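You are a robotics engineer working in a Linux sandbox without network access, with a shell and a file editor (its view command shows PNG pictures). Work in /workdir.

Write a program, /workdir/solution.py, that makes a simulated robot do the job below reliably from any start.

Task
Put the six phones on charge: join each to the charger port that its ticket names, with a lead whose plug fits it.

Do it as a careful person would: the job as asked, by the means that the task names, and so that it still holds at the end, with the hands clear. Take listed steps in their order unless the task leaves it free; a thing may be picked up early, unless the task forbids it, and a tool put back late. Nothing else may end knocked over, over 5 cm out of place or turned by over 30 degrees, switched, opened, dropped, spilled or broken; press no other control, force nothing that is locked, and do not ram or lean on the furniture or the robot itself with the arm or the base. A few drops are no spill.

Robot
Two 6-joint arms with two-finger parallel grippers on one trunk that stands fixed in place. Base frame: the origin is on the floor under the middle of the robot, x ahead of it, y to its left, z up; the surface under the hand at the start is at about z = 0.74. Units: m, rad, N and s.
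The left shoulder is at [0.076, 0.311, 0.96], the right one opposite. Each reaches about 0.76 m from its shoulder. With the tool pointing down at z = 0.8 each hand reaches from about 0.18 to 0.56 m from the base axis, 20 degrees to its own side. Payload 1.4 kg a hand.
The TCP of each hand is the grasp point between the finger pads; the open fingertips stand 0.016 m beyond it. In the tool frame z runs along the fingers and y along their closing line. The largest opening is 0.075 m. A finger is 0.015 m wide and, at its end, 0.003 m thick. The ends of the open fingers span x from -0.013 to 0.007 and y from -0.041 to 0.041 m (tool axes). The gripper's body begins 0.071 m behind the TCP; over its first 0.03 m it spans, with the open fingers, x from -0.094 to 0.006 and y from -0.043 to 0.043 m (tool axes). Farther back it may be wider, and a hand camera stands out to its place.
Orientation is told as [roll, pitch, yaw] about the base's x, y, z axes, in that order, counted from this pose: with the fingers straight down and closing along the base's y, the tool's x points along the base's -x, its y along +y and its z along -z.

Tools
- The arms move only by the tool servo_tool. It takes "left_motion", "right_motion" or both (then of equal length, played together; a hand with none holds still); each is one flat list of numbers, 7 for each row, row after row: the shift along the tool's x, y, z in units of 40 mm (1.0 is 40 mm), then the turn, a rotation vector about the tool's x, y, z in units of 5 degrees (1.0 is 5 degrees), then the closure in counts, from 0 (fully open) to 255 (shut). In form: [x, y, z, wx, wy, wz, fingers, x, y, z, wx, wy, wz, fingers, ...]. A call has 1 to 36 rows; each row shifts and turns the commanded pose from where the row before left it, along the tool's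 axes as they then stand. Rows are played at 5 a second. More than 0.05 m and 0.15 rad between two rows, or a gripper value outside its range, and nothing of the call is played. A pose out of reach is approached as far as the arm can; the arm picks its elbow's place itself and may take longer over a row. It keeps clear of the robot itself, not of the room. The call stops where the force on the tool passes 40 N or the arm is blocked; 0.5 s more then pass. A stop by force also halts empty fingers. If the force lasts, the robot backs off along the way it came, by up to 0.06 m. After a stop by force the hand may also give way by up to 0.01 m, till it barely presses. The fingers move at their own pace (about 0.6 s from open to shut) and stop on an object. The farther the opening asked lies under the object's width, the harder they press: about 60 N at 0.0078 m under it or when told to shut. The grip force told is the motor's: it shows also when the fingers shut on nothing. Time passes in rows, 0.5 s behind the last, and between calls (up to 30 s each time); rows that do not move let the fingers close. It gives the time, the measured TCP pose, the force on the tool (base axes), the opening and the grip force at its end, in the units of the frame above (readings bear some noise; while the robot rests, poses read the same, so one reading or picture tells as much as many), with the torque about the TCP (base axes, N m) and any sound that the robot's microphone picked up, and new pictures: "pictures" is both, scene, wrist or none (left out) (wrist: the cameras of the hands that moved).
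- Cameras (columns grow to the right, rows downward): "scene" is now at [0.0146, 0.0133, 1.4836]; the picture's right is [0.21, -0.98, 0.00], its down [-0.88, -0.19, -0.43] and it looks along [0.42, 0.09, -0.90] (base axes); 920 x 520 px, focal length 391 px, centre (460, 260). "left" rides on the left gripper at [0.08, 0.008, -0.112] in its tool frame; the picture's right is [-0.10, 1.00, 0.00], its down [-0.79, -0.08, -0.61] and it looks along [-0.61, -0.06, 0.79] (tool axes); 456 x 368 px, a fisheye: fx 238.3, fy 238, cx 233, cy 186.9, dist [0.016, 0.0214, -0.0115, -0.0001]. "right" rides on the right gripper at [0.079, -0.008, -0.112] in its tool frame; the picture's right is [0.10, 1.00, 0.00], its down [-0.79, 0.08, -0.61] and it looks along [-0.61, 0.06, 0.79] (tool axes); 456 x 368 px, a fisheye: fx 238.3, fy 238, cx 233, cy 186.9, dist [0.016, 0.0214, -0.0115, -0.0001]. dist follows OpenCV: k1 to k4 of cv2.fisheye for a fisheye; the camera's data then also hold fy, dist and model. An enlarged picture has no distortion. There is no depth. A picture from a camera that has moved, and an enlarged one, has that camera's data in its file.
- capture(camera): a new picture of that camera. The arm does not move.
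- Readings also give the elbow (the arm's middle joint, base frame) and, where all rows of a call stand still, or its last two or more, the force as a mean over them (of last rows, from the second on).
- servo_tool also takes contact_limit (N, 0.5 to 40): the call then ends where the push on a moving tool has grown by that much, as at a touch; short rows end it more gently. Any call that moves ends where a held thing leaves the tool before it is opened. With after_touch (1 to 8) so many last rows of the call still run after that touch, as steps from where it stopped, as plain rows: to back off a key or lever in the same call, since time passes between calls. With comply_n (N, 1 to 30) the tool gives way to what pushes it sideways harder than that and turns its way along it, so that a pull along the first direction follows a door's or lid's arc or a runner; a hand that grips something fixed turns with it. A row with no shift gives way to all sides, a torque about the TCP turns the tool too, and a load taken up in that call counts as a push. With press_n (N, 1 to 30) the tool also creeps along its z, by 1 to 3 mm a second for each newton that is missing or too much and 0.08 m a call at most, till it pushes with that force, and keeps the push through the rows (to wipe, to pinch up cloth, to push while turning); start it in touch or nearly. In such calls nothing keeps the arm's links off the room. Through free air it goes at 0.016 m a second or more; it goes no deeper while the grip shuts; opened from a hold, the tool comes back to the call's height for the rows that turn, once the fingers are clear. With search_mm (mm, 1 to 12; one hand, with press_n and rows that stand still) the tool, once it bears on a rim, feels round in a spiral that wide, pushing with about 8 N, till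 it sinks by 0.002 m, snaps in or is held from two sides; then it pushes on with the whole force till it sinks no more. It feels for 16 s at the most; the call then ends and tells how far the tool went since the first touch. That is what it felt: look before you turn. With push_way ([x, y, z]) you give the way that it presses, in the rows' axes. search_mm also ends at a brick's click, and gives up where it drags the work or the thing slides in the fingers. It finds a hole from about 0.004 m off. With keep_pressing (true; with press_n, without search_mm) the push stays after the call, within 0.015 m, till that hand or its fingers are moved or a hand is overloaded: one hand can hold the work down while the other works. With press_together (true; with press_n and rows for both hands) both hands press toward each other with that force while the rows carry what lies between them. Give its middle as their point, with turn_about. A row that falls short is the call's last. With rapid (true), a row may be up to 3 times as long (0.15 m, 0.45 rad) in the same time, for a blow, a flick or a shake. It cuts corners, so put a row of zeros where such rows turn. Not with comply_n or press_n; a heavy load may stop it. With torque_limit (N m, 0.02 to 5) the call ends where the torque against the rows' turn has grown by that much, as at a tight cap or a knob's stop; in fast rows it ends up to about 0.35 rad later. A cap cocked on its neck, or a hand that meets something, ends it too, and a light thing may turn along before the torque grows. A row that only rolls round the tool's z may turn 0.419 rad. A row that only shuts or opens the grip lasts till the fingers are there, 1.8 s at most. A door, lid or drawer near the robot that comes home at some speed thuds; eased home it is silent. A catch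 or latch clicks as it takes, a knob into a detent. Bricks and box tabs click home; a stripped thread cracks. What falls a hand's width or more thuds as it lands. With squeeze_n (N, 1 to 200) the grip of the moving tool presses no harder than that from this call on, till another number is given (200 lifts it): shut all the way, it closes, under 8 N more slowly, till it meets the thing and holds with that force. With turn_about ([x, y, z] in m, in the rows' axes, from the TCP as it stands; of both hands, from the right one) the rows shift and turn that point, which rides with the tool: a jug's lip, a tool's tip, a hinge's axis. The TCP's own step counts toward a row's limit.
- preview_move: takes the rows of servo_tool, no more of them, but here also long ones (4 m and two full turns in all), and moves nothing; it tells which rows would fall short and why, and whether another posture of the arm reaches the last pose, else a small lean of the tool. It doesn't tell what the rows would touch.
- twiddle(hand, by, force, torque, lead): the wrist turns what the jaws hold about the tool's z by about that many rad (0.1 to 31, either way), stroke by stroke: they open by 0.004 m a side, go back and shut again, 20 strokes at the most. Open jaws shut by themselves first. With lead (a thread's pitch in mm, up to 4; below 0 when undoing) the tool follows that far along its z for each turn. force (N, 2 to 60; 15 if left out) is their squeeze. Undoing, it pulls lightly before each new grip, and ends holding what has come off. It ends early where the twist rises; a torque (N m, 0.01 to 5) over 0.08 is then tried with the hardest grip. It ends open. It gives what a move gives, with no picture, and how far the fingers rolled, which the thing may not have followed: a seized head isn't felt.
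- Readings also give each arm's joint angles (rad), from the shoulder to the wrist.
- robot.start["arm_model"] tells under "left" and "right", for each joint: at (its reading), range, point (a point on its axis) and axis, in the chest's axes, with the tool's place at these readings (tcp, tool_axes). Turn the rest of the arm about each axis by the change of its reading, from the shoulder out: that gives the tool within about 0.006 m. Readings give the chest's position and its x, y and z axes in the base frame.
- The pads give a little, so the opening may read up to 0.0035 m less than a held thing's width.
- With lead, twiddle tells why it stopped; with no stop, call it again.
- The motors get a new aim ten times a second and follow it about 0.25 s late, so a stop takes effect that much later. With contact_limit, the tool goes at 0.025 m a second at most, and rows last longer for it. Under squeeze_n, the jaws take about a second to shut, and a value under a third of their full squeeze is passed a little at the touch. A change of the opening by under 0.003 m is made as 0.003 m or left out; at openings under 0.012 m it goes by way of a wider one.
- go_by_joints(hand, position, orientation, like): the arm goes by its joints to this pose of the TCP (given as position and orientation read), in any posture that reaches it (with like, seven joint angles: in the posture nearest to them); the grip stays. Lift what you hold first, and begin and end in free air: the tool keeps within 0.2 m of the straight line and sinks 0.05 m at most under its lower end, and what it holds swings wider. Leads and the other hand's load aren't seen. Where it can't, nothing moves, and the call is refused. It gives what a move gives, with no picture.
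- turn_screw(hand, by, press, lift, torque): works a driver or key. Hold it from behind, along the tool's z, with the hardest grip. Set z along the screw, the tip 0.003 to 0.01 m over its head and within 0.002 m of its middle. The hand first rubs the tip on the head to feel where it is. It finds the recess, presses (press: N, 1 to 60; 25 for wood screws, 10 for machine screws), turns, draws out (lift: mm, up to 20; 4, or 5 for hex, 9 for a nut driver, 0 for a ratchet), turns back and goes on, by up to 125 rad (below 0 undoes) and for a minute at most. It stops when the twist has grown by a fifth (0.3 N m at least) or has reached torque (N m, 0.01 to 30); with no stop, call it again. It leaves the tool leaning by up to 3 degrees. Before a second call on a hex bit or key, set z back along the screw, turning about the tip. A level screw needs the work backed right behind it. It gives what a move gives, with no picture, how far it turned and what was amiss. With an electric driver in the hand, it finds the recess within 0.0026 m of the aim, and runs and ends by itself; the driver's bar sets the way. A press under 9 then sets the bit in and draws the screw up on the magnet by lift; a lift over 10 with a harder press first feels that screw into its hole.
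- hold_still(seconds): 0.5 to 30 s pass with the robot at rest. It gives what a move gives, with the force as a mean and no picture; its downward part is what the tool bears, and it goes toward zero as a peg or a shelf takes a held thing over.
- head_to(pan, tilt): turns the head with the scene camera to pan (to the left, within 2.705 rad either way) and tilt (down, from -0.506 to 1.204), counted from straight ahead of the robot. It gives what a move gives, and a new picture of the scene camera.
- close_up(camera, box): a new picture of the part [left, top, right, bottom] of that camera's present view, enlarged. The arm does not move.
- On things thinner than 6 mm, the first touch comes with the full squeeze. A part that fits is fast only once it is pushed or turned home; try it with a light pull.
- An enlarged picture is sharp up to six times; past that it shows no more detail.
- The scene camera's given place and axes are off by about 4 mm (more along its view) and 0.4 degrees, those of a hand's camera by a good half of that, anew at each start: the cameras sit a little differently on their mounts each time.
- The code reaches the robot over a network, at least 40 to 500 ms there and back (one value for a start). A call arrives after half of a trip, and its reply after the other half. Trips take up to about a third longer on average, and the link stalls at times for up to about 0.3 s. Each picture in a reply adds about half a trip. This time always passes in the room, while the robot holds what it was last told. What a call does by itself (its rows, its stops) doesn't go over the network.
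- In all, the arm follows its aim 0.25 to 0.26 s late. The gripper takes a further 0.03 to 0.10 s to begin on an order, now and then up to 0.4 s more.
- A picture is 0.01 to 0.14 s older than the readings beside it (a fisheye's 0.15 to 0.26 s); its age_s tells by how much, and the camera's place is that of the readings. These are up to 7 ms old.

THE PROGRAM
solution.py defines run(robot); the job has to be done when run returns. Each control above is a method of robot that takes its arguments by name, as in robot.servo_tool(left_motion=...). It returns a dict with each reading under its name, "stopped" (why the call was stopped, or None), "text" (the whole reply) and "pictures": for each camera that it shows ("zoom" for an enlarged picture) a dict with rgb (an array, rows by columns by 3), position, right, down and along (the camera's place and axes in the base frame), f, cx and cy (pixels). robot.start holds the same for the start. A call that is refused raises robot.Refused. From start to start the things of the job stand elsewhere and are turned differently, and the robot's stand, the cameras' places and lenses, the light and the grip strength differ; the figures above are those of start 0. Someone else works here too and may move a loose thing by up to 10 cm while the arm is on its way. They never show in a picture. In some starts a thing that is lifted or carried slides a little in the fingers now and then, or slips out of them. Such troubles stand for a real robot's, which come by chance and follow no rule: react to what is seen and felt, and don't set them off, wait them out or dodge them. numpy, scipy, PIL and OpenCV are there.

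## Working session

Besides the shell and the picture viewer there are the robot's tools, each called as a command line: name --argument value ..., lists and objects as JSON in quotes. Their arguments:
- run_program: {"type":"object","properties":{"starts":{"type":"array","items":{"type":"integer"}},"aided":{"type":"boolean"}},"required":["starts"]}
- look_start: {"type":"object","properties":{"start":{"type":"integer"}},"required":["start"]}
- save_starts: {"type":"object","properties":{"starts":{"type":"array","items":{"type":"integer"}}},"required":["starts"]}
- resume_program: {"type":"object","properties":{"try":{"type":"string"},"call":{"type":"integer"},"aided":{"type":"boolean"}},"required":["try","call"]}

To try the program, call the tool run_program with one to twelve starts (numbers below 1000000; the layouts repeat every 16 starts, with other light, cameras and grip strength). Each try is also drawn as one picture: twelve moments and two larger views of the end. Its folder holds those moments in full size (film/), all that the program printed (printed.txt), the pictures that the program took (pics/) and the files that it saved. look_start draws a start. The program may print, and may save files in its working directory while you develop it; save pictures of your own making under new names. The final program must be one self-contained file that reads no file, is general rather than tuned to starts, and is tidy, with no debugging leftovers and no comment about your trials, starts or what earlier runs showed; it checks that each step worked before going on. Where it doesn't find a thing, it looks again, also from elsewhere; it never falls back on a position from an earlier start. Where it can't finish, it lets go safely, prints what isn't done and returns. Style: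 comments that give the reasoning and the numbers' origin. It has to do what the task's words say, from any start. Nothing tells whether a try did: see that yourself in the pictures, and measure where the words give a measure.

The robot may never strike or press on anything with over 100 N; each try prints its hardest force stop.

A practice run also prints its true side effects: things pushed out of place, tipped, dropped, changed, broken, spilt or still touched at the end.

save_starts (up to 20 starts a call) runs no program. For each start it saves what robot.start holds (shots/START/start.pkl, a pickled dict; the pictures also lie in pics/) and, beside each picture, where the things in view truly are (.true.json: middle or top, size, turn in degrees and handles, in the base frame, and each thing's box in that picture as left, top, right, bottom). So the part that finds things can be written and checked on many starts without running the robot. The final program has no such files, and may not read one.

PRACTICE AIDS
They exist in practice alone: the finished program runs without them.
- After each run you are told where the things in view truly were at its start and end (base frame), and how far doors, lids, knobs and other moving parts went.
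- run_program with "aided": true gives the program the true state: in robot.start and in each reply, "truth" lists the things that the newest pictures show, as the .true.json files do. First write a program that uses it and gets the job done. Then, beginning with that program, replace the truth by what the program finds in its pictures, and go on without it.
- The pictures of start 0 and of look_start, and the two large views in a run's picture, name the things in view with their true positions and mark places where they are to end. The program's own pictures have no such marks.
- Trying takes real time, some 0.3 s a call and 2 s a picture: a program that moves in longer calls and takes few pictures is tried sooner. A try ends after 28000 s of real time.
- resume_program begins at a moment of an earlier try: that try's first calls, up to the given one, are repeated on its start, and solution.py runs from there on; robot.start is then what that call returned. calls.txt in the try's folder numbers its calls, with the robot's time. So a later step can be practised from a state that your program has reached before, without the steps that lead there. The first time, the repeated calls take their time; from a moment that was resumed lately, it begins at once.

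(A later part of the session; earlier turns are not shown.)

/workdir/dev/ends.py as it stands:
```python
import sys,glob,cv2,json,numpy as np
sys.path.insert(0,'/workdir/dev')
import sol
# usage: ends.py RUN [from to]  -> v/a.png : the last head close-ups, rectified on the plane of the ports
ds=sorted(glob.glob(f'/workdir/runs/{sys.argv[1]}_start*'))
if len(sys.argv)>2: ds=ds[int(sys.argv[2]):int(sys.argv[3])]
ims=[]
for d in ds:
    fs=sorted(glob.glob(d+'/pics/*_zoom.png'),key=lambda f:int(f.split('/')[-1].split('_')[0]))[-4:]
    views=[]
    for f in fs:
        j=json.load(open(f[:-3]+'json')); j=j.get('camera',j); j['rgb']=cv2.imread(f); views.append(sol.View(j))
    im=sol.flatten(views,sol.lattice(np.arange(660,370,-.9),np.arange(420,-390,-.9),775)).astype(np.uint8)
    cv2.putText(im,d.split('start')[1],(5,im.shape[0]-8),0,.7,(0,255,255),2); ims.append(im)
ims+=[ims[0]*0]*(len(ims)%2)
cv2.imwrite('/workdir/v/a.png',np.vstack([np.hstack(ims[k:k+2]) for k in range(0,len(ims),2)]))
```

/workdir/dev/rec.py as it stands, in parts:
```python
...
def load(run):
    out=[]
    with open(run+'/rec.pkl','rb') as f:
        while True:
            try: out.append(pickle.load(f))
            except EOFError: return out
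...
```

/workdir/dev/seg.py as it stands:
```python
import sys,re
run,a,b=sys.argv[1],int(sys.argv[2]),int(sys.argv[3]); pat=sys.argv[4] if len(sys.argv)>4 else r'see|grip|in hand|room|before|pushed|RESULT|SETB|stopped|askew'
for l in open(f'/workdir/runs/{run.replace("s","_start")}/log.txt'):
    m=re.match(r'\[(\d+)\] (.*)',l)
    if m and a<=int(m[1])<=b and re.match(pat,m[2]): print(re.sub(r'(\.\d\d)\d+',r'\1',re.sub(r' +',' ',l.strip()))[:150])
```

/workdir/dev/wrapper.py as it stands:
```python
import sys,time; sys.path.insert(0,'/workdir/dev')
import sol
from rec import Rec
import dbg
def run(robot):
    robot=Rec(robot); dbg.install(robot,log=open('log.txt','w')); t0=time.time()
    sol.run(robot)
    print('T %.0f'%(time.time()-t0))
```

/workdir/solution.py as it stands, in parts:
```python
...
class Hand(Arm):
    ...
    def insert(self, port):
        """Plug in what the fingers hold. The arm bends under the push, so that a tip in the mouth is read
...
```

View /workdir/v/a.png

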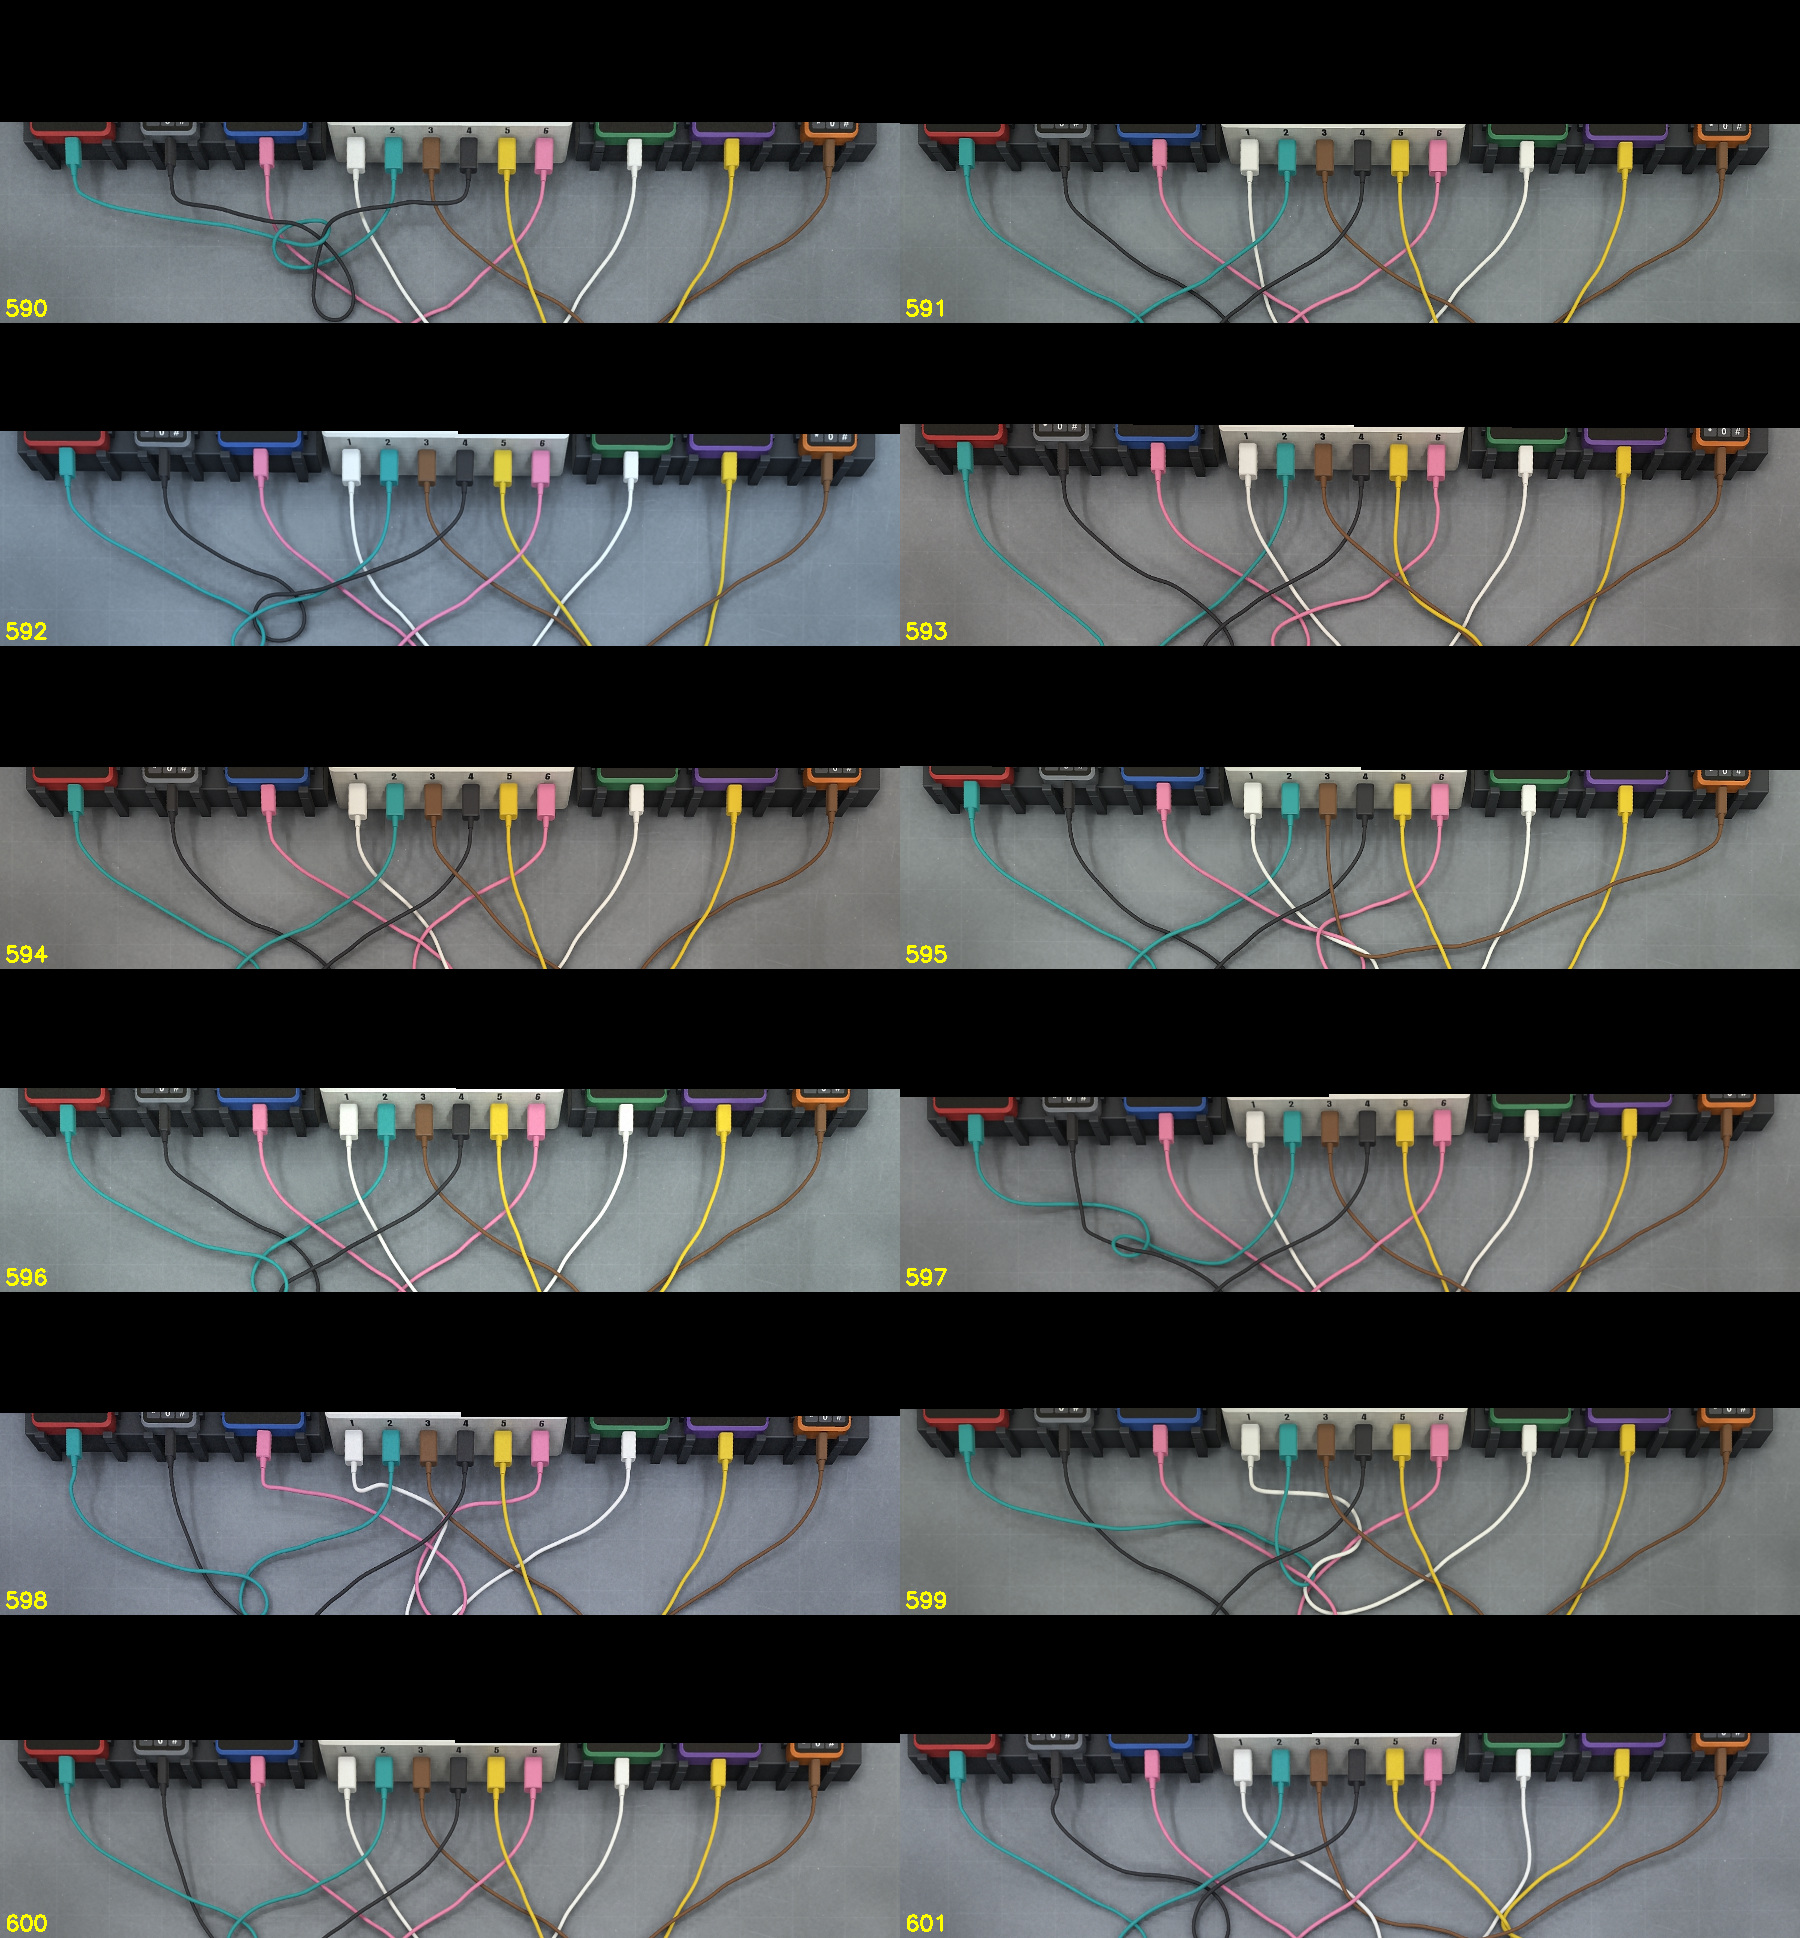

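View /workdir/runs/085_start601/film.png

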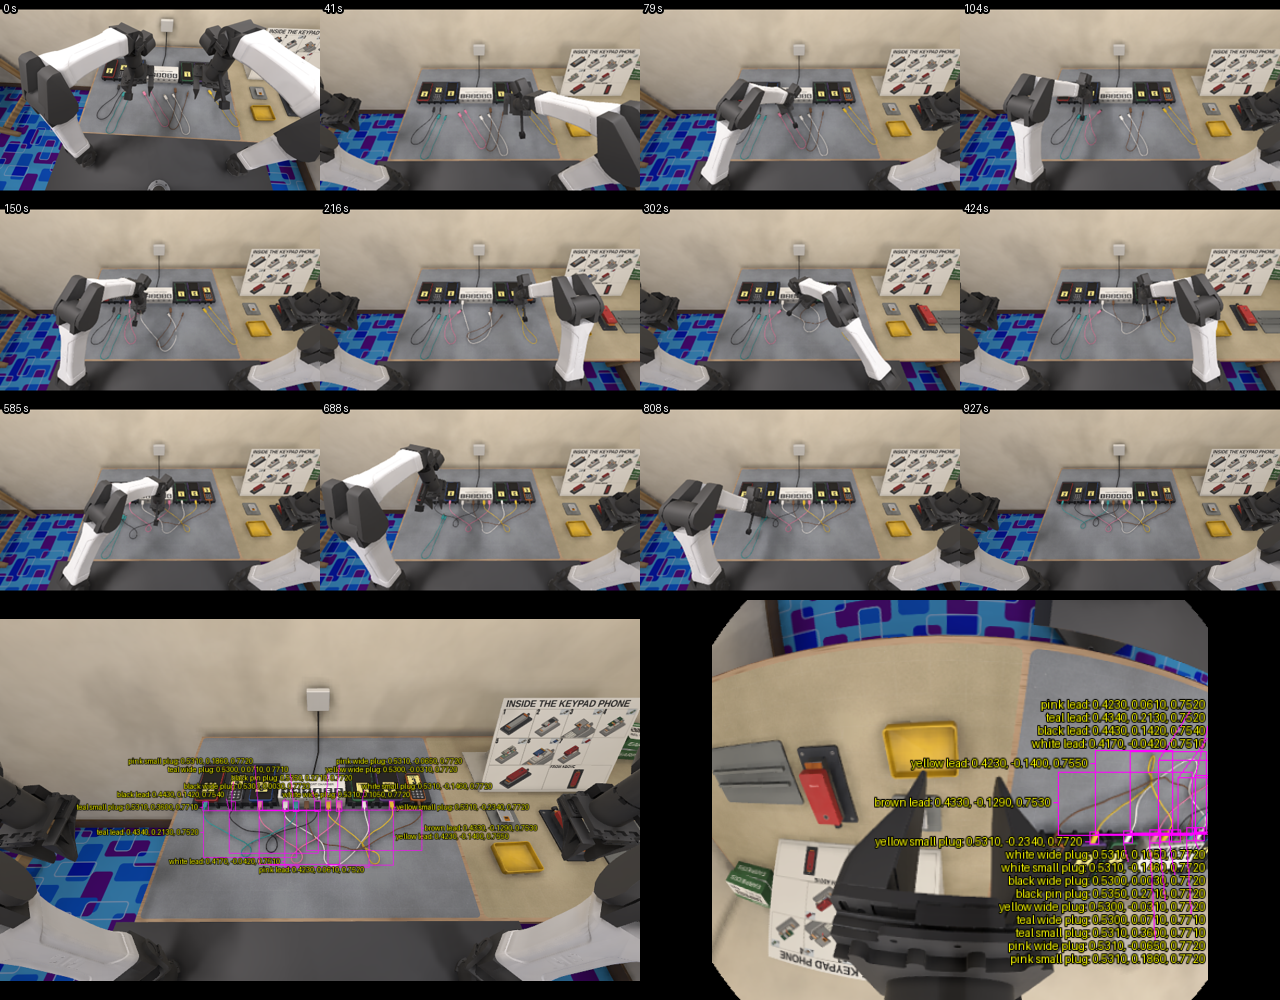

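```bash
cd /workdir && ls runs/085_start601 runs/085_start601/pics | head -20; awk '{print $4}' runs/085_start601/calls.txt | sort | uniq -c; awk 'NF>4' runs/085_start601/calls.txt | head; cat dev/rec.py | head -40; cat dev/resume2.py | head -40
```

```text
runs/085_start601:
calls.txt
film
film.png
pics
printed.txt
solution.py

runs/085_start601/pics:
000_left.json
000_left.png
000_right.json
000_right.png
000_scene.json
000_scene.png
003_scene.json
003_scene.png
004_zoom.json
004_zoom.png
005_zoom.json
    239 close_up
     60 go_by_joints
      1 head_to
    375 servo_tool
"""Recorder / replayer of robot calls (development only)."""
import pickle, cv2, numpy as np
def pack(r):
    r=dict(r); ps={}
    for k,p in (r.get('pictures') or {}).items():
        p=dict(p); p['rgb']=cv2.imencode('.png',np.ascontiguousarray(p['rgb']),[cv2.IMWRITE_PNG_COMPRESSION,1])[1].tobytes(); ps[k]=p
    r['pictures']=ps; return r
def unpack(r):
    r=dict(r); ps={}
    for k,p in r['pictures'].items():
        p=dict(p); p['rgb']=cv2.imdecode(np.frombuffer(p['rgb'],np.uint8),1); ps[k]=p
    r['pictures']=ps; return r
class Rec:
    def __init__(s,robot):
        s.robot=robot; s.start=robot.start; s.Refused=robot.Refused; s.f=open('rec.pkl','wb'); s.n=0; s.last=robot.start
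        pickle.dump(('start',{},pack(robot.start)),s.f)
    def __getattr__(s,name):
        def call(**kw):
            r=getattr(s.robot,name)(**kw); s.n+=1; s.last=r
            pickle.dump((name,kw,pack(r)),s.f); s.f.flush(); return r
        return call
def load(run):
    out=[]
    with open(run+'/rec.pkl','rb') as f:
        while True:
            try: out.append(pickle.load(f))
            except EOFError: return out
class Replay:
    class Refused(Exception): pass
    def __init__(s,run): s.log=load(run); s.start=unpack(s.log[0][2]); s.n=0; s.last=s.start
    def __getattr__(s,name):
        def call(**kw):
            s.n+=1
            if s.n>=len(s.log): raise SystemExit('end of record')
            if s.log[s.n][0]!=name: raise SystemExit(f'diverged at {s.n}: {name} vs {s.log[s.n][0]}')
            s.last=unpack(s.log[s.n][2]); return s.last
        return call
"""Resume in the middle of a step: dev/resume2.txt holds STATE CALL LIMIT; the record is replayed from the state to the call."""
import sys; sys.path.insert(0,'/workdir/dev')
import sol,st,dbg,rec
class Enough(Exception): pass
def run(robot):
    def when(name,until):
        L=open('/workdir/runs/'+name.split('_')[0].replace('s','_start')+'/calls.txt').read().split('\n')
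        return float(L[int(until)-1].split()[1])
    name,until,limit=min((l.split() for l in open('/workdir/dev/resume2.txt') if l.strip()),key=lambda l:abs(when(*l[:2])-robot.start['time'])); until,limit=int(until),int(limit)
    run,n=name.split('_'); past=rec.Replay('/workdir/runs/'+run.replace('s','_start')); past.n=int(n); live=rec.Rec(robot)
    class Both:
        Refused=robot.Refused
        @property
        def n(s): return past.n+live.n
        @property
        def last(s): return live.last if live.n else past.last
        def __getattr__(s,k): return getattr(past if past.n<until else live,k)
    both=Both(); dbg.install(both,log=open('log.txt','w')); job=st.load(name,both)
    attempt=job.attempt; count=[0]
    def limited(*a):
        count[0]+=1
        if count[0]>limit: raise Enough
        attempt(*a)
    job.attempt=limited
    try: job.work()
    except Enough: pass
    sol.DBG('DONE',len(job.head.station.filled()))
```

```bash
cd /workdir && cp dev/wrapper.py solution.py
```

```text
(no output)
```

run_program --starts '[601,617,625,633,641,657]' --aided false

```text
start 601: the program ran to its end; ended at 965 s after 667 calls; force stops 0; side effects: none; picture: runs/086_start601/film.png
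truly, at the start (base frame, m): white lead middle [0.313, -0.098, 0.743]; white wide plug middle [0.433, -0.012, 0.744], turned -61.0 degrees; white small plug middle [0.448, -0.06, 0.744], turned -63.0 degrees; black lead middle [0.365, 0.314, 0.742]; black wide plug middle [0.492, 0.289, 0.744], turned -89.0 degrees; black pin plug middle [0.498, 0.247, 0.744], turned -89.0 degrees; yellow lead middle [0.369, -0.37, 0.742]; yellow wide plug middle [0.486, -0.287, 0.744], turned -63.0 degrees; yellow small plug middle [0.505, -0.325, 0.744], turned -63.0 degrees; teal lead middle [0.301, 0.261, 0.742]; teal wide plug middle [0.443, 0.248, 0.744], turned -104.0 degrees; teal small plug middle [0.434, 0.207, 0.744], turned -104.0 degrees; pink lead middle [0.345, 0.031, 0.742]; pink wide plug middle [0.454, 0.122, 0.744], turned -59.0 degrees; pink small plug middle [0.478, 0.087, 0.744], turned -59.0 degrees; brown lead middle [0.339, -0.085, 0.743]
truly, at the end (base frame, m): white lead middle [0.418, -0.043, 0.751]; white wide plug middle [0.531, 0.105, 0.772], turned -90.0 degrees; white small plug middle [0.531, -0.146, 0.772], turned -90.0 degrees; black lead middle [0.444, 0.14, 0.755]; black wide plug middle [0.53, 0.003, 0.772], turned -91.0 degrees; black pin plug middle [0.535, 0.272, 0.772], turned -91.0 degrees; yellow lead middle [0.423, -0.14, 0.755]; yellow wide plug middle [0.53, -0.031, 0.772], turned -90.0 degrees; yellow small plug middle [0.531, -0.234, 0.772], turned -90.0 degrees; teal lead middle [0.428, 0.211, 0.752]; teal wide plug middle [0.531, 0.071, 0.772], turned -90.0 degrees; teal small plug middle [0.531, 0.359, 0.772], turned -89.0 degrees; pink lead middle [0.423, 0.06, 0.751]; pink wide plug middle [0.531, -0.065, 0.772], turned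 -90.0 degrees; pink small plug middle [0.531, 0.185, 0.771], turned -88.0 degrees; brown lead middle [0.433, -0.129, 0.754]
T 648

start 617: the program ran to its end; ended at 860 s after 595 calls; force stops 0; side effects: none; picture: runs/086_start617/film.png
truly, at the start (base frame, m): white lead middle [0.313, -0.098, 0.743]; white wide plug middle [0.433, -0.012, 0.744], turned -61.0 degrees; white small plug middle [0.448, -0.06, 0.744], turned -63.0 degrees; black lead middle [0.365, 0.314, 0.742]; black wide plug middle [0.492, 0.289, 0.744], turned -89.0 degrees; black pin plug middle [0.498, 0.247, 0.744], turned -89.0 degrees; yellow lead middle [0.369, -0.37, 0.742]; yellow wide plug middle [0.486, -0.287, 0.744], turned -63.0 degrees; yellow small plug middle [0.505, -0.325, 0.744], turned -63.0 degrees; teal lead middle [0.301, 0.261, 0.742]; teal wide plug middle [0.443, 0.248, 0.744], turned -104.0 degrees; teal small plug middle [0.434, 0.207, 0.744], turned -104.0 degrees; pink lead middle [0.345, 0.031, 0.742]; pink wide plug middle [0.454, 0.122, 0.744], turned -59.0 degrees; pink small plug middle [0.478, 0.087, 0.744], turned -59.0 degrees; brown lead middle [0.339, -0.085, 0.743]
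truly, at the end (base frame, m): white lead middle [0.422, -0.05, 0.751]; white wide plug middle [0.531, 0.105, 0.772], turned -90.0 degrees; white small plug middle [0.531, -0.146, 0.772], turned -90.0 degrees; black lead middle [0.442, 0.143, 0.754]; black wide plug middle [0.531, 0.003, 0.772], turned -90.0 degrees; black pin plug middle [0.535, 0.271, 0.772], turned -89.0 degrees; yellow lead middle [0.42, -0.141, 0.755]; yellow wide plug middle [0.53, -0.031, 0.772], turned -90.0 degrees; yellow small plug middle [0.531, -0.234, 0.772], turned -90.0 degrees; teal lead middle [0.432, 0.216, 0.754]; teal wide plug middle [0.531, 0.071, 0.772], turned -90.0 degrees; teal small plug middle [0.531, 0.359, 0.772], turned -90.0 degrees; pink lead middle [0.423, 0.062, 0.752]; pink wide plug middle [0.531, -0.065, 0.772], turned -90.0 degrees; pink small plug middle [0.531, 0.186, 0.772], turned -90.0 degrees; brown lead middle [0.432, -0.13, 0.753]
T 562

start 625: the program ran to its end; ended at 1052 s after 619 calls; force stops 0; side effects: none; picture: runs/086_start625/film.png
truly, at the start (base frame, m): white lead middle [0.309, 0.044, 0.742]; white wide plug middle [0.45, 0.021, 0.744], turned -108.0 degrees; white small plug middle [0.438, -0.019, 0.744], turned -108.0 degrees; black lead middle [0.308, 0.218, 0.742]; black wide plug middle [0.422, 0.305, 0.745], turned -64.0 degrees; black pin plug middle [0.446, 0.27, 0.744], turned -62.0 degrees; yellow lead middle [0.32, -0.236, 0.743]; yellow wide plug middle [0.461, -0.241, 0.744], turned -98.0 degrees; yellow small plug middle [0.458, -0.283, 0.744], turned -100.0 degrees; teal lead middle [0.297, 0.246, 0.743]; teal wide plug middle [0.438, 0.21, 0.745], turned -115.0 degrees; teal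 small plug middle [0.417, 0.169, 0.744], turned -111.0 degrees; pink lead middle [0.365, 0.107, 0.743]; pink wide plug middle [0.494, 0.176, 0.744], turned -94.0 degrees; pink small plug middle [0.492, 0.134, 0.744], turned -94.0 degrees; brown lead middle [0.295, -0.193, 0.742]
truly, at the end (base frame, m): white lead middle [0.407, -0.024, 0.75]; white wide plug middle [0.531, 0.105, 0.772], turned -90.0 degrees; white small plug middle [0.532, -0.146, 0.772], turned -90.0 degrees; black lead middle [0.427, 0.136, 0.755]; black wide plug middle [0.53, 0.003, 0.772], turned -91.0 degrees; black pin plug middle [0.535, 0.272, 0.771], turned -90.0 degrees; yellow lead middle [0.403, -0.137, 0.751]; yellow wide plug middle [0.53, -0.031, 0.772], turned -90.0 degrees; yellow small plug middle [0.531, -0.234, 0.772], turned -90.0 degrees; teal lead middle [0.429, 0.217, 0.754]; teal wide plug middle [0.531, 0.071, 0.772], turned -90.0 degrees; teal small plug middle [0.531, 0.36, 0.772], turned -90.0 degrees; pink lead middle [0.426, 0.056, 0.754]; pink wide plug middle [0.53, -0.065, 0.772], turned -91.0 degrees; pink small plug middle [0.531, 0.186, 0.772], turned -90.0 degrees; brown lead middle [0.429, -0.142, 0.756]
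T 632

start 633: the program ran to its end; ended at 790 s after 557 calls; force stops 0; side effects: none; picture: runs/086_start633/film.png
truly, at the start (base frame, m): white lead middle [0.313, -0.098, 0.743]; white wide plug middle [0.433, -0.012, 0.744], turned -61.0 degrees; white small plug middle [0.448, -0.06, 0.744], turned -63.0 degrees; black lead middle [0.365, 0.314, 0.742]; black wide plug middle [0.492, 0.289, 0.744], turned -89.0 degrees; black pin plug middle [0.498, 0.247, 0.744], turned -89.0 degrees; yellow lead middle [0.369, -0.37, 0.742]; yellow wide plug middle [0.486, -0.287, 0.744], turned -63.0 degrees; yellow small plug middle [0.505, -0.325, 0.744], turned -63.0 degrees; teal lead middle [0.301, 0.261, 0.742]; teal wide plug middle [0.443, 0.248, 0.744], turned -104.0 degrees; teal small plug middle [0.434, 0.207, 0.744], turned -104.0 degrees; pink lead middle [0.345, 0.031, 0.742]; pink wide plug middle [0.454, 0.122, 0.744], turned -59.0 degrees; pink small plug middle [0.478, 0.087, 0.744], turned -59.0 degrees; brown lead middle [0.339, -0.085, 0.743]
truly, at the end (base frame, m): white lead middle [0.423, -0.05, 0.751]; white wide plug middle [0.531, 0.105, 0.772], turned -90.0 degrees; white small plug middle [0.532, -0.146, 0.772], turned -90.0 degrees; black lead middle [0.443, 0.141, 0.755]; black wide plug middle [0.53, 0.003, 0.772], turned -90.0 degrees; black pin plug middle [0.535, 0.271, 0.772], turned -90.0 degrees; yellow lead middle [0.422, -0.139, 0.756]; yellow wide plug middle [0.53, -0.031, 0.772], turned -90.0 degrees; yellow small plug middle [0.532, -0.234, 0.772], turned -90.0 degrees; teal lead middle [0.428, 0.211, 0.753]; teal wide plug middle [0.531, 0.071, 0.772], turned -90.0 degrees; teal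 small plug middle [0.531, 0.359, 0.772], turned -90.0 degrees; pink lead middle [0.423, 0.061, 0.752]; pink wide plug middle [0.531, -0.065, 0.772], turned -90.0 degrees; pink small plug middle [0.532, 0.186, 0.772], turned -90.0 degrees; brown lead middle [0.433, -0.13, 0.754]
T 544

start 641: the program ran to its end; ended at 820 s after 588 calls; force stops 0; side effects: none; picture: runs/086_start641/film.png
truly, at the start (base frame, m): white lead middle [0.309, 0.044, 0.742]; white wide plug middle [0.45, 0.021, 0.744], turned -108.0 degrees; white small plug middle [0.438, -0.019, 0.744], turned -108.0 degrees; black lead middle [0.308, 0.218, 0.742]; black wide plug middle [0.422, 0.305, 0.745], turned -64.0 degrees; black pin plug middle [0.446, 0.27, 0.744], turned -62.0 degrees; yellow lead middle [0.32, -0.236, 0.743]; yellow wide plug middle [0.461, -0.241, 0.744], turned -98.0 degrees; yellow small plug middle [0.459, -0.283, 0.744], turned -100.0 degrees; teal lead middle [0.297, 0.247, 0.743]; teal wide plug middle [0.438, 0.21, 0.745], turned -115.0 degrees; teal small plug middle [0.417, 0.169, 0.744], turned -111.0 degrees; pink lead middle [0.365, 0.107, 0.743]; pink wide plug middle [0.494, 0.176, 0.744], turned -94.0 degrees; pink small plug middle [0.492, 0.134, 0.744], turned -94.0 degrees; brown lead middle [0.295, -0.193, 0.742]
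truly, at the end (base frame, m): white lead middle [0.406, -0.016, 0.752]; white wide plug middle [0.531, 0.105, 0.772], turned -90.0 degrees; white small plug middle [0.532, -0.146, 0.772], turned -90.0 degrees; black lead middle [0.427, 0.135, 0.754]; black wide plug middle [0.53, 0.003, 0.772], turned -90.0 degrees; black pin plug middle [0.535, 0.272, 0.772], turned -90.0 degrees; yellow lead middle [0.404, -0.136, 0.752]; yellow wide plug middle [0.531, -0.031, 0.772], turned -90.0 degrees; yellow small plug middle [0.531, -0.234, 0.772], turned -90.0 degrees; teal lead middle [0.429, 0.217, 0.753]; teal wide plug middle [0.53, 0.071, 0.772], turned -90.0 degrees; teal small plug middle [0.531, 0.36, 0.772], turned -89.0 degrees; pink lead middle [0.43, 0.058, 0.752]; pink wide plug middle [0.531, -0.065, 0.772], turned -90.0 degrees; pink small plug middle [0.532, 0.186, 0.772], turned -90.0 degrees; brown lead middle [0.429, -0.14, 0.757]
T 557

start 657: the program ran to its end; ended at 822 s after 516 calls; force stops 0; side effects: none; picture: runs/086_start657/film.png
truly, at the start (base frame, m): white lead middle [0.309, 0.044, 0.742]; white wide plug middle [0.45, 0.021, 0.744], turned -108.0 degrees; white small plug middle [0.438, -0.019, 0.744], turned -108.0 degrees; black lead middle [0.308, 0.218, 0.742]; black wide plug middle [0.422, 0.305, 0.745], turned -64.0 degrees; black pin plug middle [0.446, 0.27, 0.744], turned -62.0 degrees; yellow lead middle [0.32, -0.236, 0.743]; yellow wide plug middle [0.461, -0.241, 0.744], turned -98.0 degrees; yellow small plug middle [0.458, -0.283, 0.744], turned -100.0 degrees; teal lead middle [0.297, 0.246, 0.743]; teal wide plug middle [0.438, 0.21, 0.745], turned -115.0 degrees; teal small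 plug middle [0.417, 0.169, 0.744], turned -111.0 degrees; pink lead middle [0.365, 0.107, 0.743]; pink wide plug middle [0.494, 0.176, 0.744], turned -94.0 degrees; pink small plug middle [0.492, 0.134, 0.744], turned -94.0 degrees; brown lead middle [0.295, -0.193, 0.742]
truly, at the end (base frame, m): white lead middle [0.406, -0.023, 0.751]; white wide plug middle [0.531, 0.105, 0.772], turned -90.0 degrees; white small plug middle [0.532, -0.146, 0.772], turned -90.0 degrees; black lead middle [0.418, 0.14, 0.758]; black wide plug middle [0.53, 0.003, 0.772], turned -90.0 degrees; black pin plug middle [0.535, 0.271, 0.772], turned 86.0 degrees; yellow lead middle [0.399, -0.132, 0.752]; yellow wide plug middle [0.531, -0.031, 0.772], turned -90.0 degrees; yellow small plug middle [0.531, -0.234, 0.772], turned -90.0 degrees; teal lead middle [0.428, 0.219, 0.755]; teal wide plug middle [0.531, 0.071, 0.772], turned -90.0 degrees; teal small plug middle [0.531, 0.36, 0.772], turned -90.0 degrees; pink lead middle [0.426, 0.056, 0.753]; pink wide plug middle [0.53, -0.065, 0.772], turned -90.0 degrees; pink small plug middle [0.531, 0.186, 0.772], turned -90.0 degrees; brown lead middle [0.429, -0.143, 0.755]
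T 510
```

```bash
cd /workdir && cp solution_085.py solution.py && for d in runs/086_start*; do echo "== $d"; grep -E 'SETBACK|NOTE (lost|regrip)|DONE' $d/log.txt | cut -c1-110; done; python3 - <<'EOF'
import sys,glob; sys.path.insert(0,'dev')
import rec,numpy as np,collections
for d in sorted(glob.glob('runs/086_start*')):
    L=rec.load(d); top=[]; c=collections.Counter()
    for n,(name,kw,r) in enumerate(L):
        if r.get('stopped'): c[str(r['stopped'])[:50]]+=1
        h=str(r.get('heard'))
        if 'thud' in h or 'crack' in h: print(d,n,h)
    print(d,dict(c))
EOF
diff <(awk '{print $4}' runs/085_start601/calls.txt) <(awk '{print $4}' runs/086_start601/calls.txt) | head -30
```

```text
== runs/086_start601
[622] SETBACK the black pin plug does not go into phone 2 from the left
[667] DONE 12
== runs/086_start617
[471] SETBACK the fingers closed on something else than the teal small plug
[595] DONE 12
== runs/086_start625
[451] SETBACK the fingers did not close on one cord
[509] SETBACK the black wide plug sits badly in the fingers
[619] DONE 12
== runs/086_start633
[557] DONE 12
== runs/086_start641
[304] SETBACK the fingers closed on something else than the black wide plug
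[331] SETBACK the fingers closed on something else than the black wide plug
[588] DONE 12
== runs/086_start657
[516] DONE 12
runs/086_start601 {'stopped in row 1 (right hand): the held thing left': 1}
runs/086_start617 {'stopped in row 11 (right hand): the arm was blocke': 1}
runs/086_start625 {'stopped in row 2 (right hand): the held thing left': 1}
runs/086_start633 {'stopped in row 20 (left hand): the arm was blocked': 1}
runs/086_start641 {}
runs/086_start657 {}
122a123
> servo_tool
221d221
< close_up
223d222
< close_up
226d224
< close_up
230,232d227
< close_up
< servo_tool
< close_up
237d231
< servo_tool
239d232
< servo_tool
240a234,235
> close_up
> go_by_joints
241a237,238
> close_up
> close_up
242a240
> close_up
246a245
> close_up
247a247
> close_up
251a252
> servo_tool
```

```bash
cd /workdir && python3 dev/seg.py 086s601 530 667 '.' | cut -c1-170 | head -120
```

```text
[532] down [ 0.68 0.75 2.12 -0.12 -0.01 0.12] z -2.21
[533] grip 7.10 58.1
[534] in hand share 0.67 [ 5.79 0.02 1.02 -0.24 -0.59 -0.36] first 0.67
[534] strange [0. 0.]
[536] in hand share 0.80 [-0.08 -0.05 0.1 -0.01 -0.11 0.08] first 0.80
[536] strange [0.]
[537] NOTE handed over
[548] at phone 3 from the left pink small plug 1.00 x -0.4 a 3.2
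[548] at charger port 1 white wide plug 1.00 x 0.3 a 0.3
[548] at phone 5 from the left yellow small plug 0.99 x 0.7 a -0.7
[548] at phone 6 from the left brown pin plug 0.69 x 1.2 a -0.2
[548] at charger port 3 brown wide plug 1.00 x 0.2 a 0.1
[548] at phone 4 from the left white small plug 1.00 x -0.3 a -0.6
[548] at charger port 6 pink wide plug 1.00 x 0.3 a -0.2
[548] at charger port 5 yellow wide plug 1.00 x 0.5 a 0.2
[548] at charger port 2 teal wide plug 1.00 x 0.4 a 0.2
[548] at phone 1 from the left teal small plug 1.00 x 0.2 a 1.3
[548] at charger port 4 black wide plug 0.94 x 0.2 a -0.1
[548] plan k 2.7 kept 2.7
[548] MOVE black pin plug [-118. 270.] 68 phone 2 from the left ['l'] q1.39 land 0 slide 0 room -2
[551] locate left at [-119. 262. 51.] n 94 share 1.00 d [0.13 0.35 0.28] [ 0.07 -0.06 -0.03] sig [1.21 1.01 0.85]
[552] see black pin plug share 0.90 [ 0.69 -0.7 -0.89 0.22 4.52 -1.93] first 0.90
[554] see black pin plug share 0.84 [ 0.27 0.81 -0.27 -0.51 2.09 -0.12] first 0.84
[557] down [ 1.45 1.79 -1.12 -0.28 0.19 0.31] z 0.30
[558] grip 7.10 57.7
[559] in hand share 0.80 [-1.46 -0.09 -0.3 0.11 -2.51 1.29] first 0.80
[559] strange [0. 0.]
[561] in hand share 0.93 [ 0.55 0.17 -0.28 14.19 0. -0.68] first 0.86
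[561] strange [0.]
[565] in hand share 0.86 [ 0.87 0.17 -0.38 17.45 -0.65 -0.53] first 0.78
[565] room 12.46 tilt 32.79 roll -0.57 True
[567] locate left at [-48. 249. 40.] n 62 share 0.98 d [-0.19 -1.68 0.21] [-0.04 -0.01 -0.29] sig [1.19 1.06 1.09]
[569] locate left at [-39. 254. 38.] n 27 share 0.73 d [ 0.3 -0.55 0.29] [-0.02 -0.07 -0.07] sig [1.14 0.83 1.07]
[569] before [-5.88 1.21 -3.76]
[571] scrub 2.5 -2.6 [-0.4 3.79 -2.14] [3.5 0.8 0. ]
[572] scrub -2.5 -2.0 [-0.64 -0.96 -1.87] [ 3.5 -0.8 -0.07]
[573] scrub 2.5 -1.4 [-0.44 3.44 -1.67] [ 3.5 0.61 -0.09]
[574] scrub -2.5 -0.8 [-0.2 -2.23 -0.99] [ 3.5 -1.03 -0.05]
[575] scrub 2.5 -0.2 [-0.51 2.07 -0.83] [ 3.5 0.46 -0.02]
[576] scrub -2.5 0.4 [-0.31 -3.93 -0.18] [ 3.5 -1.07 0.07]
[577] scrub 2.5 1.0 [-0.55 1.76 1.3 ] [3.5 0.53 0.16]
[578] scrub -2.5 1.6 [-0.53 -3.2 1.92] [ 3.5 -0.86 0.12]
[579] scrub 2.5 2.2 [-0.33 1.4 2.02] [3.5 0.64 0.07]
[580] pushed 21.0 0 [ 0.24 -1.11 -7.19]
[580] RESULT black pin plug rock 0 [ 0.24 -1.11 -7.19] False
[584] in hand share 0.79 [ 0.72 0.14 -0.33 16.81 -0.73 -0.41] first 0.76
[584] room 12.15 tilt 32.69 roll -0.58 True
[586] locate left at [-48. 250. 40.] n 64 share 1.00 d [-0.26 -1.13 0.05] [ 0.01 -0. -0.22] sig [1.18 1.05 1.08]
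[588] locate left at [-40. 254. 39.] n 28 share 0.74 d [ 0.23 -0.55 0.24] [-0.03 -0.06 -0.07] sig [1.12 0.8 1.06]
[588] before [-6.33 1. -3.07]
[590] scrub 2.9 -2.6 [-0.53 2.84 -2.24] [3.5 0.8 0. ]
[591] scrub -2.9 -2.0 [-0.59 -2.08 -2.31] [ 3.5 -0.8 -0.05]
[592] scrub 2.9 -1.4 [-0.32 2.99 -1.68] [ 3.5 0.81 -0.01]
[593] scrub -2.9 -0.8 [-0.44 -2.34 -1.1 ] [ 3.5 -0.92 0.04]
[594] scrub 2.9 -0.2 [-0.56 2.76 -1. ] [3.5 0.8 0.08]
[595] scrub -2.9 0.4 [-0.46 -2.47 -0.58] [ 3.5 -1.01 0.2 ]
[596] scrub 2.9 1.0 [-0.47 2.39 0.81] [3.5 0.82 0.35]
[597] scrub -2.9 1.6 [-0.59 -2.57 1.4 ] [ 3.5 -1.07 0.38]
[598] scrub 2.9 2.2 [-0.52 2.66 1.53] [3.5 0.89 0.41]
[599] scrub -2.9 2.8 [-0.63 -2.99 2.93] [ 3.5 -1.12 0.51]
[600] scrub 2.9 3.4 [-0.61 2.12 4.31] [3.5 0.93 0.49]
[601] pushed 21.0 0 [ 0.12 -1.34 -6.8 ]
[601] RESULT black pin plug rock 0 [ 0.12 -1.34 -6.8 ] False
[605] in hand share 0.78 [ 0.83 0.13 -0.38 -0.14 -0.92 -0.46] first 0.78
[605] room 12.26 tilt 32.44 roll -0.59 True
[607] locate left at [-48. 250. 41.] n 61 share 1.00 d [-0.29 -1.24 -0.08] [-0.01 0.02 -0.24] sig [1.17 1.05 1.07]
[609] locate left at [-40. 253. 38.] n 23 share 0.68 d [ 0.12 -0.6 0.11] [-0.03 -0.03 -0.08] sig [1.14 0.82 1.07]
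[609] before [-6.83 0.53 -3.9 ]
[611] scrub 3.3 -2.6 [-0.49 2.61 -2.35] [3.5 0.8 0. ]
[612] scrub -3.3 -2.0 [-0.69 -2.68 -1.8 ] [ 3.5 -0.8 -0.04]
[613] scrub 3.3 -1.4 [-0.44 2.75 -1.1 ] [ 3.5 0.9 -0.07]
[614] scrub -3.3 -0.8 [-0.53 -2.64 -1.15] [ 3.5 -0.89 -0.11]
[615] scrub 3.3 -0.2 [-0.65 2.43 -0.72] [ 3.5 0.99 -0.06]
[616] scrub -3.3 0.4 [-0.31 -2.92 0.46] [ 3.5 -0.99 0.02]
[617] scrub 3.3 1.0 [-0.5 2.4 0.26] [3.5 1.12 0.01]
[618] scrub -3.3 1.6 [-0.31 -2.88 0.6 ] [ 3.5 -1.05 0.12]
[619] scrub 3.3 2.2 [-0.5 3.56 1.09] [3.5 1.25 0.27]
[620] scrub -3.3 2.8 [-0.37 -2.13 1.67] [ 3.5 -1.11 0.44]
[621] pushed 21.0 0 [ 0.43 -0.09 -6.17]
[621] RESULT black pin plug rock 0 [ 0.43 -0.09 -6.17] False
[622] SETBACK the black pin plug does not go into phone 2 from the left
[633] at phone 3 from the left pink small plug 1.00 x -0.4 a 3.2
[633] at charger port 1 white wide plug 1.00 x 0.3 a 0.3
[633] at phone 5 from the left yellow small plug 0.99 x 0.7 a -0.8
[633] at phone 6 from the left brown pin plug 0.69 x 1.0 a -0.2
[633] at charger port 3 brown wide plug 1.00 x 0.2 a 0.1
[633] at phone 4 from the left white small plug 1.00 x -0.3 a -0.6
[633] at charger port 6 pink wide plug 1.00 x 0.3 a -0.2
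[633] at charger port 5 yellow wide plug 1.00 x 0.5 a 0.2
[633] at charger port 2 teal wide plug 1.00 x 0.4 a 0.1
[633] at phone 1 from the left teal small plug 1.00 x 0.2 a 1.3
[633] at charger port 4 black wide plug 0.95 x 0.3 a -0.7
[633] plan k 1.6 kept 1.6
[633] MOVE black pin plug [-129. 273.] 44 phone 2 from the left ['l'] q1.45 land 0 slide 0 room 6
[636] locate left at [-134. 267. 51.] n 88 share 1.00 d [-0.26 0.5 0.37] [ 0.05 -0.05 -0.02] sig [1.21 0.94 0.88]
[637] see black pin plug share 0.87 [ 0.01 0.21 -0.16 0.71 3.3 -0.08] first 0.87
[639] see black pin plug share 0.70 [-0.04 0.36 -1.1 -2.57 0.58 -0.02] first 0.70
[642] down [ 1.9 0.42 1.06 -0.25 0.23 0.15] z -1.87
[643] grip 7.5 58.6
[644] in hand share 0.67 [ 1.78 0.03 0.09 -16.88 -0.9 1.61] first 0.49
[644] strange [0. 0.]
[646] in hand share 0.69 [-0.16 -0.1 0.1 46.98 -2.16 -1.75] first 0.45
[646] strange [0.]
[650] in hand share 0.86 [ -0.62 0.08 0.2 -19.51 -0.7 -0.59] first 0.73
[650] room 14.91 tilt 33.58 roll 0.20 True
[652] locate left at [-50. 251. 39.] n 61 share 1.00 d [-0.03 -0.93 0. ] [-0.02 -0.01 -0.2 ] sig [1.17 1.04 1.07]
[654] locate left at [-42. 255. 37.] n 27 share 0.73 d [ 0.12 -0.51 0.12] [-0.02 -0.03 -0.07] sig [1.14 0.82 1.06]
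[654] before [-6.42 2.35 -3.7 ]
[656] scrub 2.5 -2.6 [9.51 2.95 5.03] [3.5 0.8 0. ]
[657] heard snap
[657] pushed 21.0 0 [15.14 -0.67 2.78]
[657] RESULT black pin plug rock 0 [15.14 -0.67 2.78] True
[667] at phone 3 from the left pink small plug 1.00 x -0.4 a 3.2
[667] at charger port 1 white wide plug 1.00 x 0.2 a 0.2
[667] at phone 5 from the left yellow small plug 0.99 x 0.7 a -0.8
[667] at phone 6 from the left brown pin plug 0.69 x 1.1 a -0.2
[667] at charger port 3 brown wide plug 1.00 x 0.2 a 0.2
[667] at phone 4 from the left white small plug 1.00 x -0.2 a -0.6
[667] at charger port 6 pink wide plug 1.00 x 0.3 a -0.2
[667] at charger port 5 yellow wide plug 1.00 x 0.5 a 0.2
```

```bash
cd /workdir && python3 dev/ends.py 086 && python3 - <<'EOF'
import sys,glob; sys.path.insert(0,'dev')
import rec,numpy as np
for d in ('runs/086_start601','runs/086_start625'):
    L=rec.load(d)
    for n,(name,kw,r) in enumerate(L):
        if r.get('stopped'): print(d,n,r['stopped'],r['right_grip_width'],r['right_position'],L[n-1][2].get('right_grip_width'))
EOF
```

```text
runs/086_start601 209 stopped in row 1 (right hand): the held thing left the tool; the commanded pose is now the measured one 0.0031 [0.5002, -0.0982, 0.754] 0.018
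runs/086_start625 450 stopped in row 2 (right hand): the held thing left the tool; the commanded pose is now the measured one 0.0003 [0.3432, 0.2204, 0.7742] 0.0182
```

```bash
cd /workdir && cmp solution.py runs/085_start601/solution.py && echo same && ls -d runs/*_start60[2-9] runs/*_start61[0-3] 2>/dev/null
```

```text
same
```

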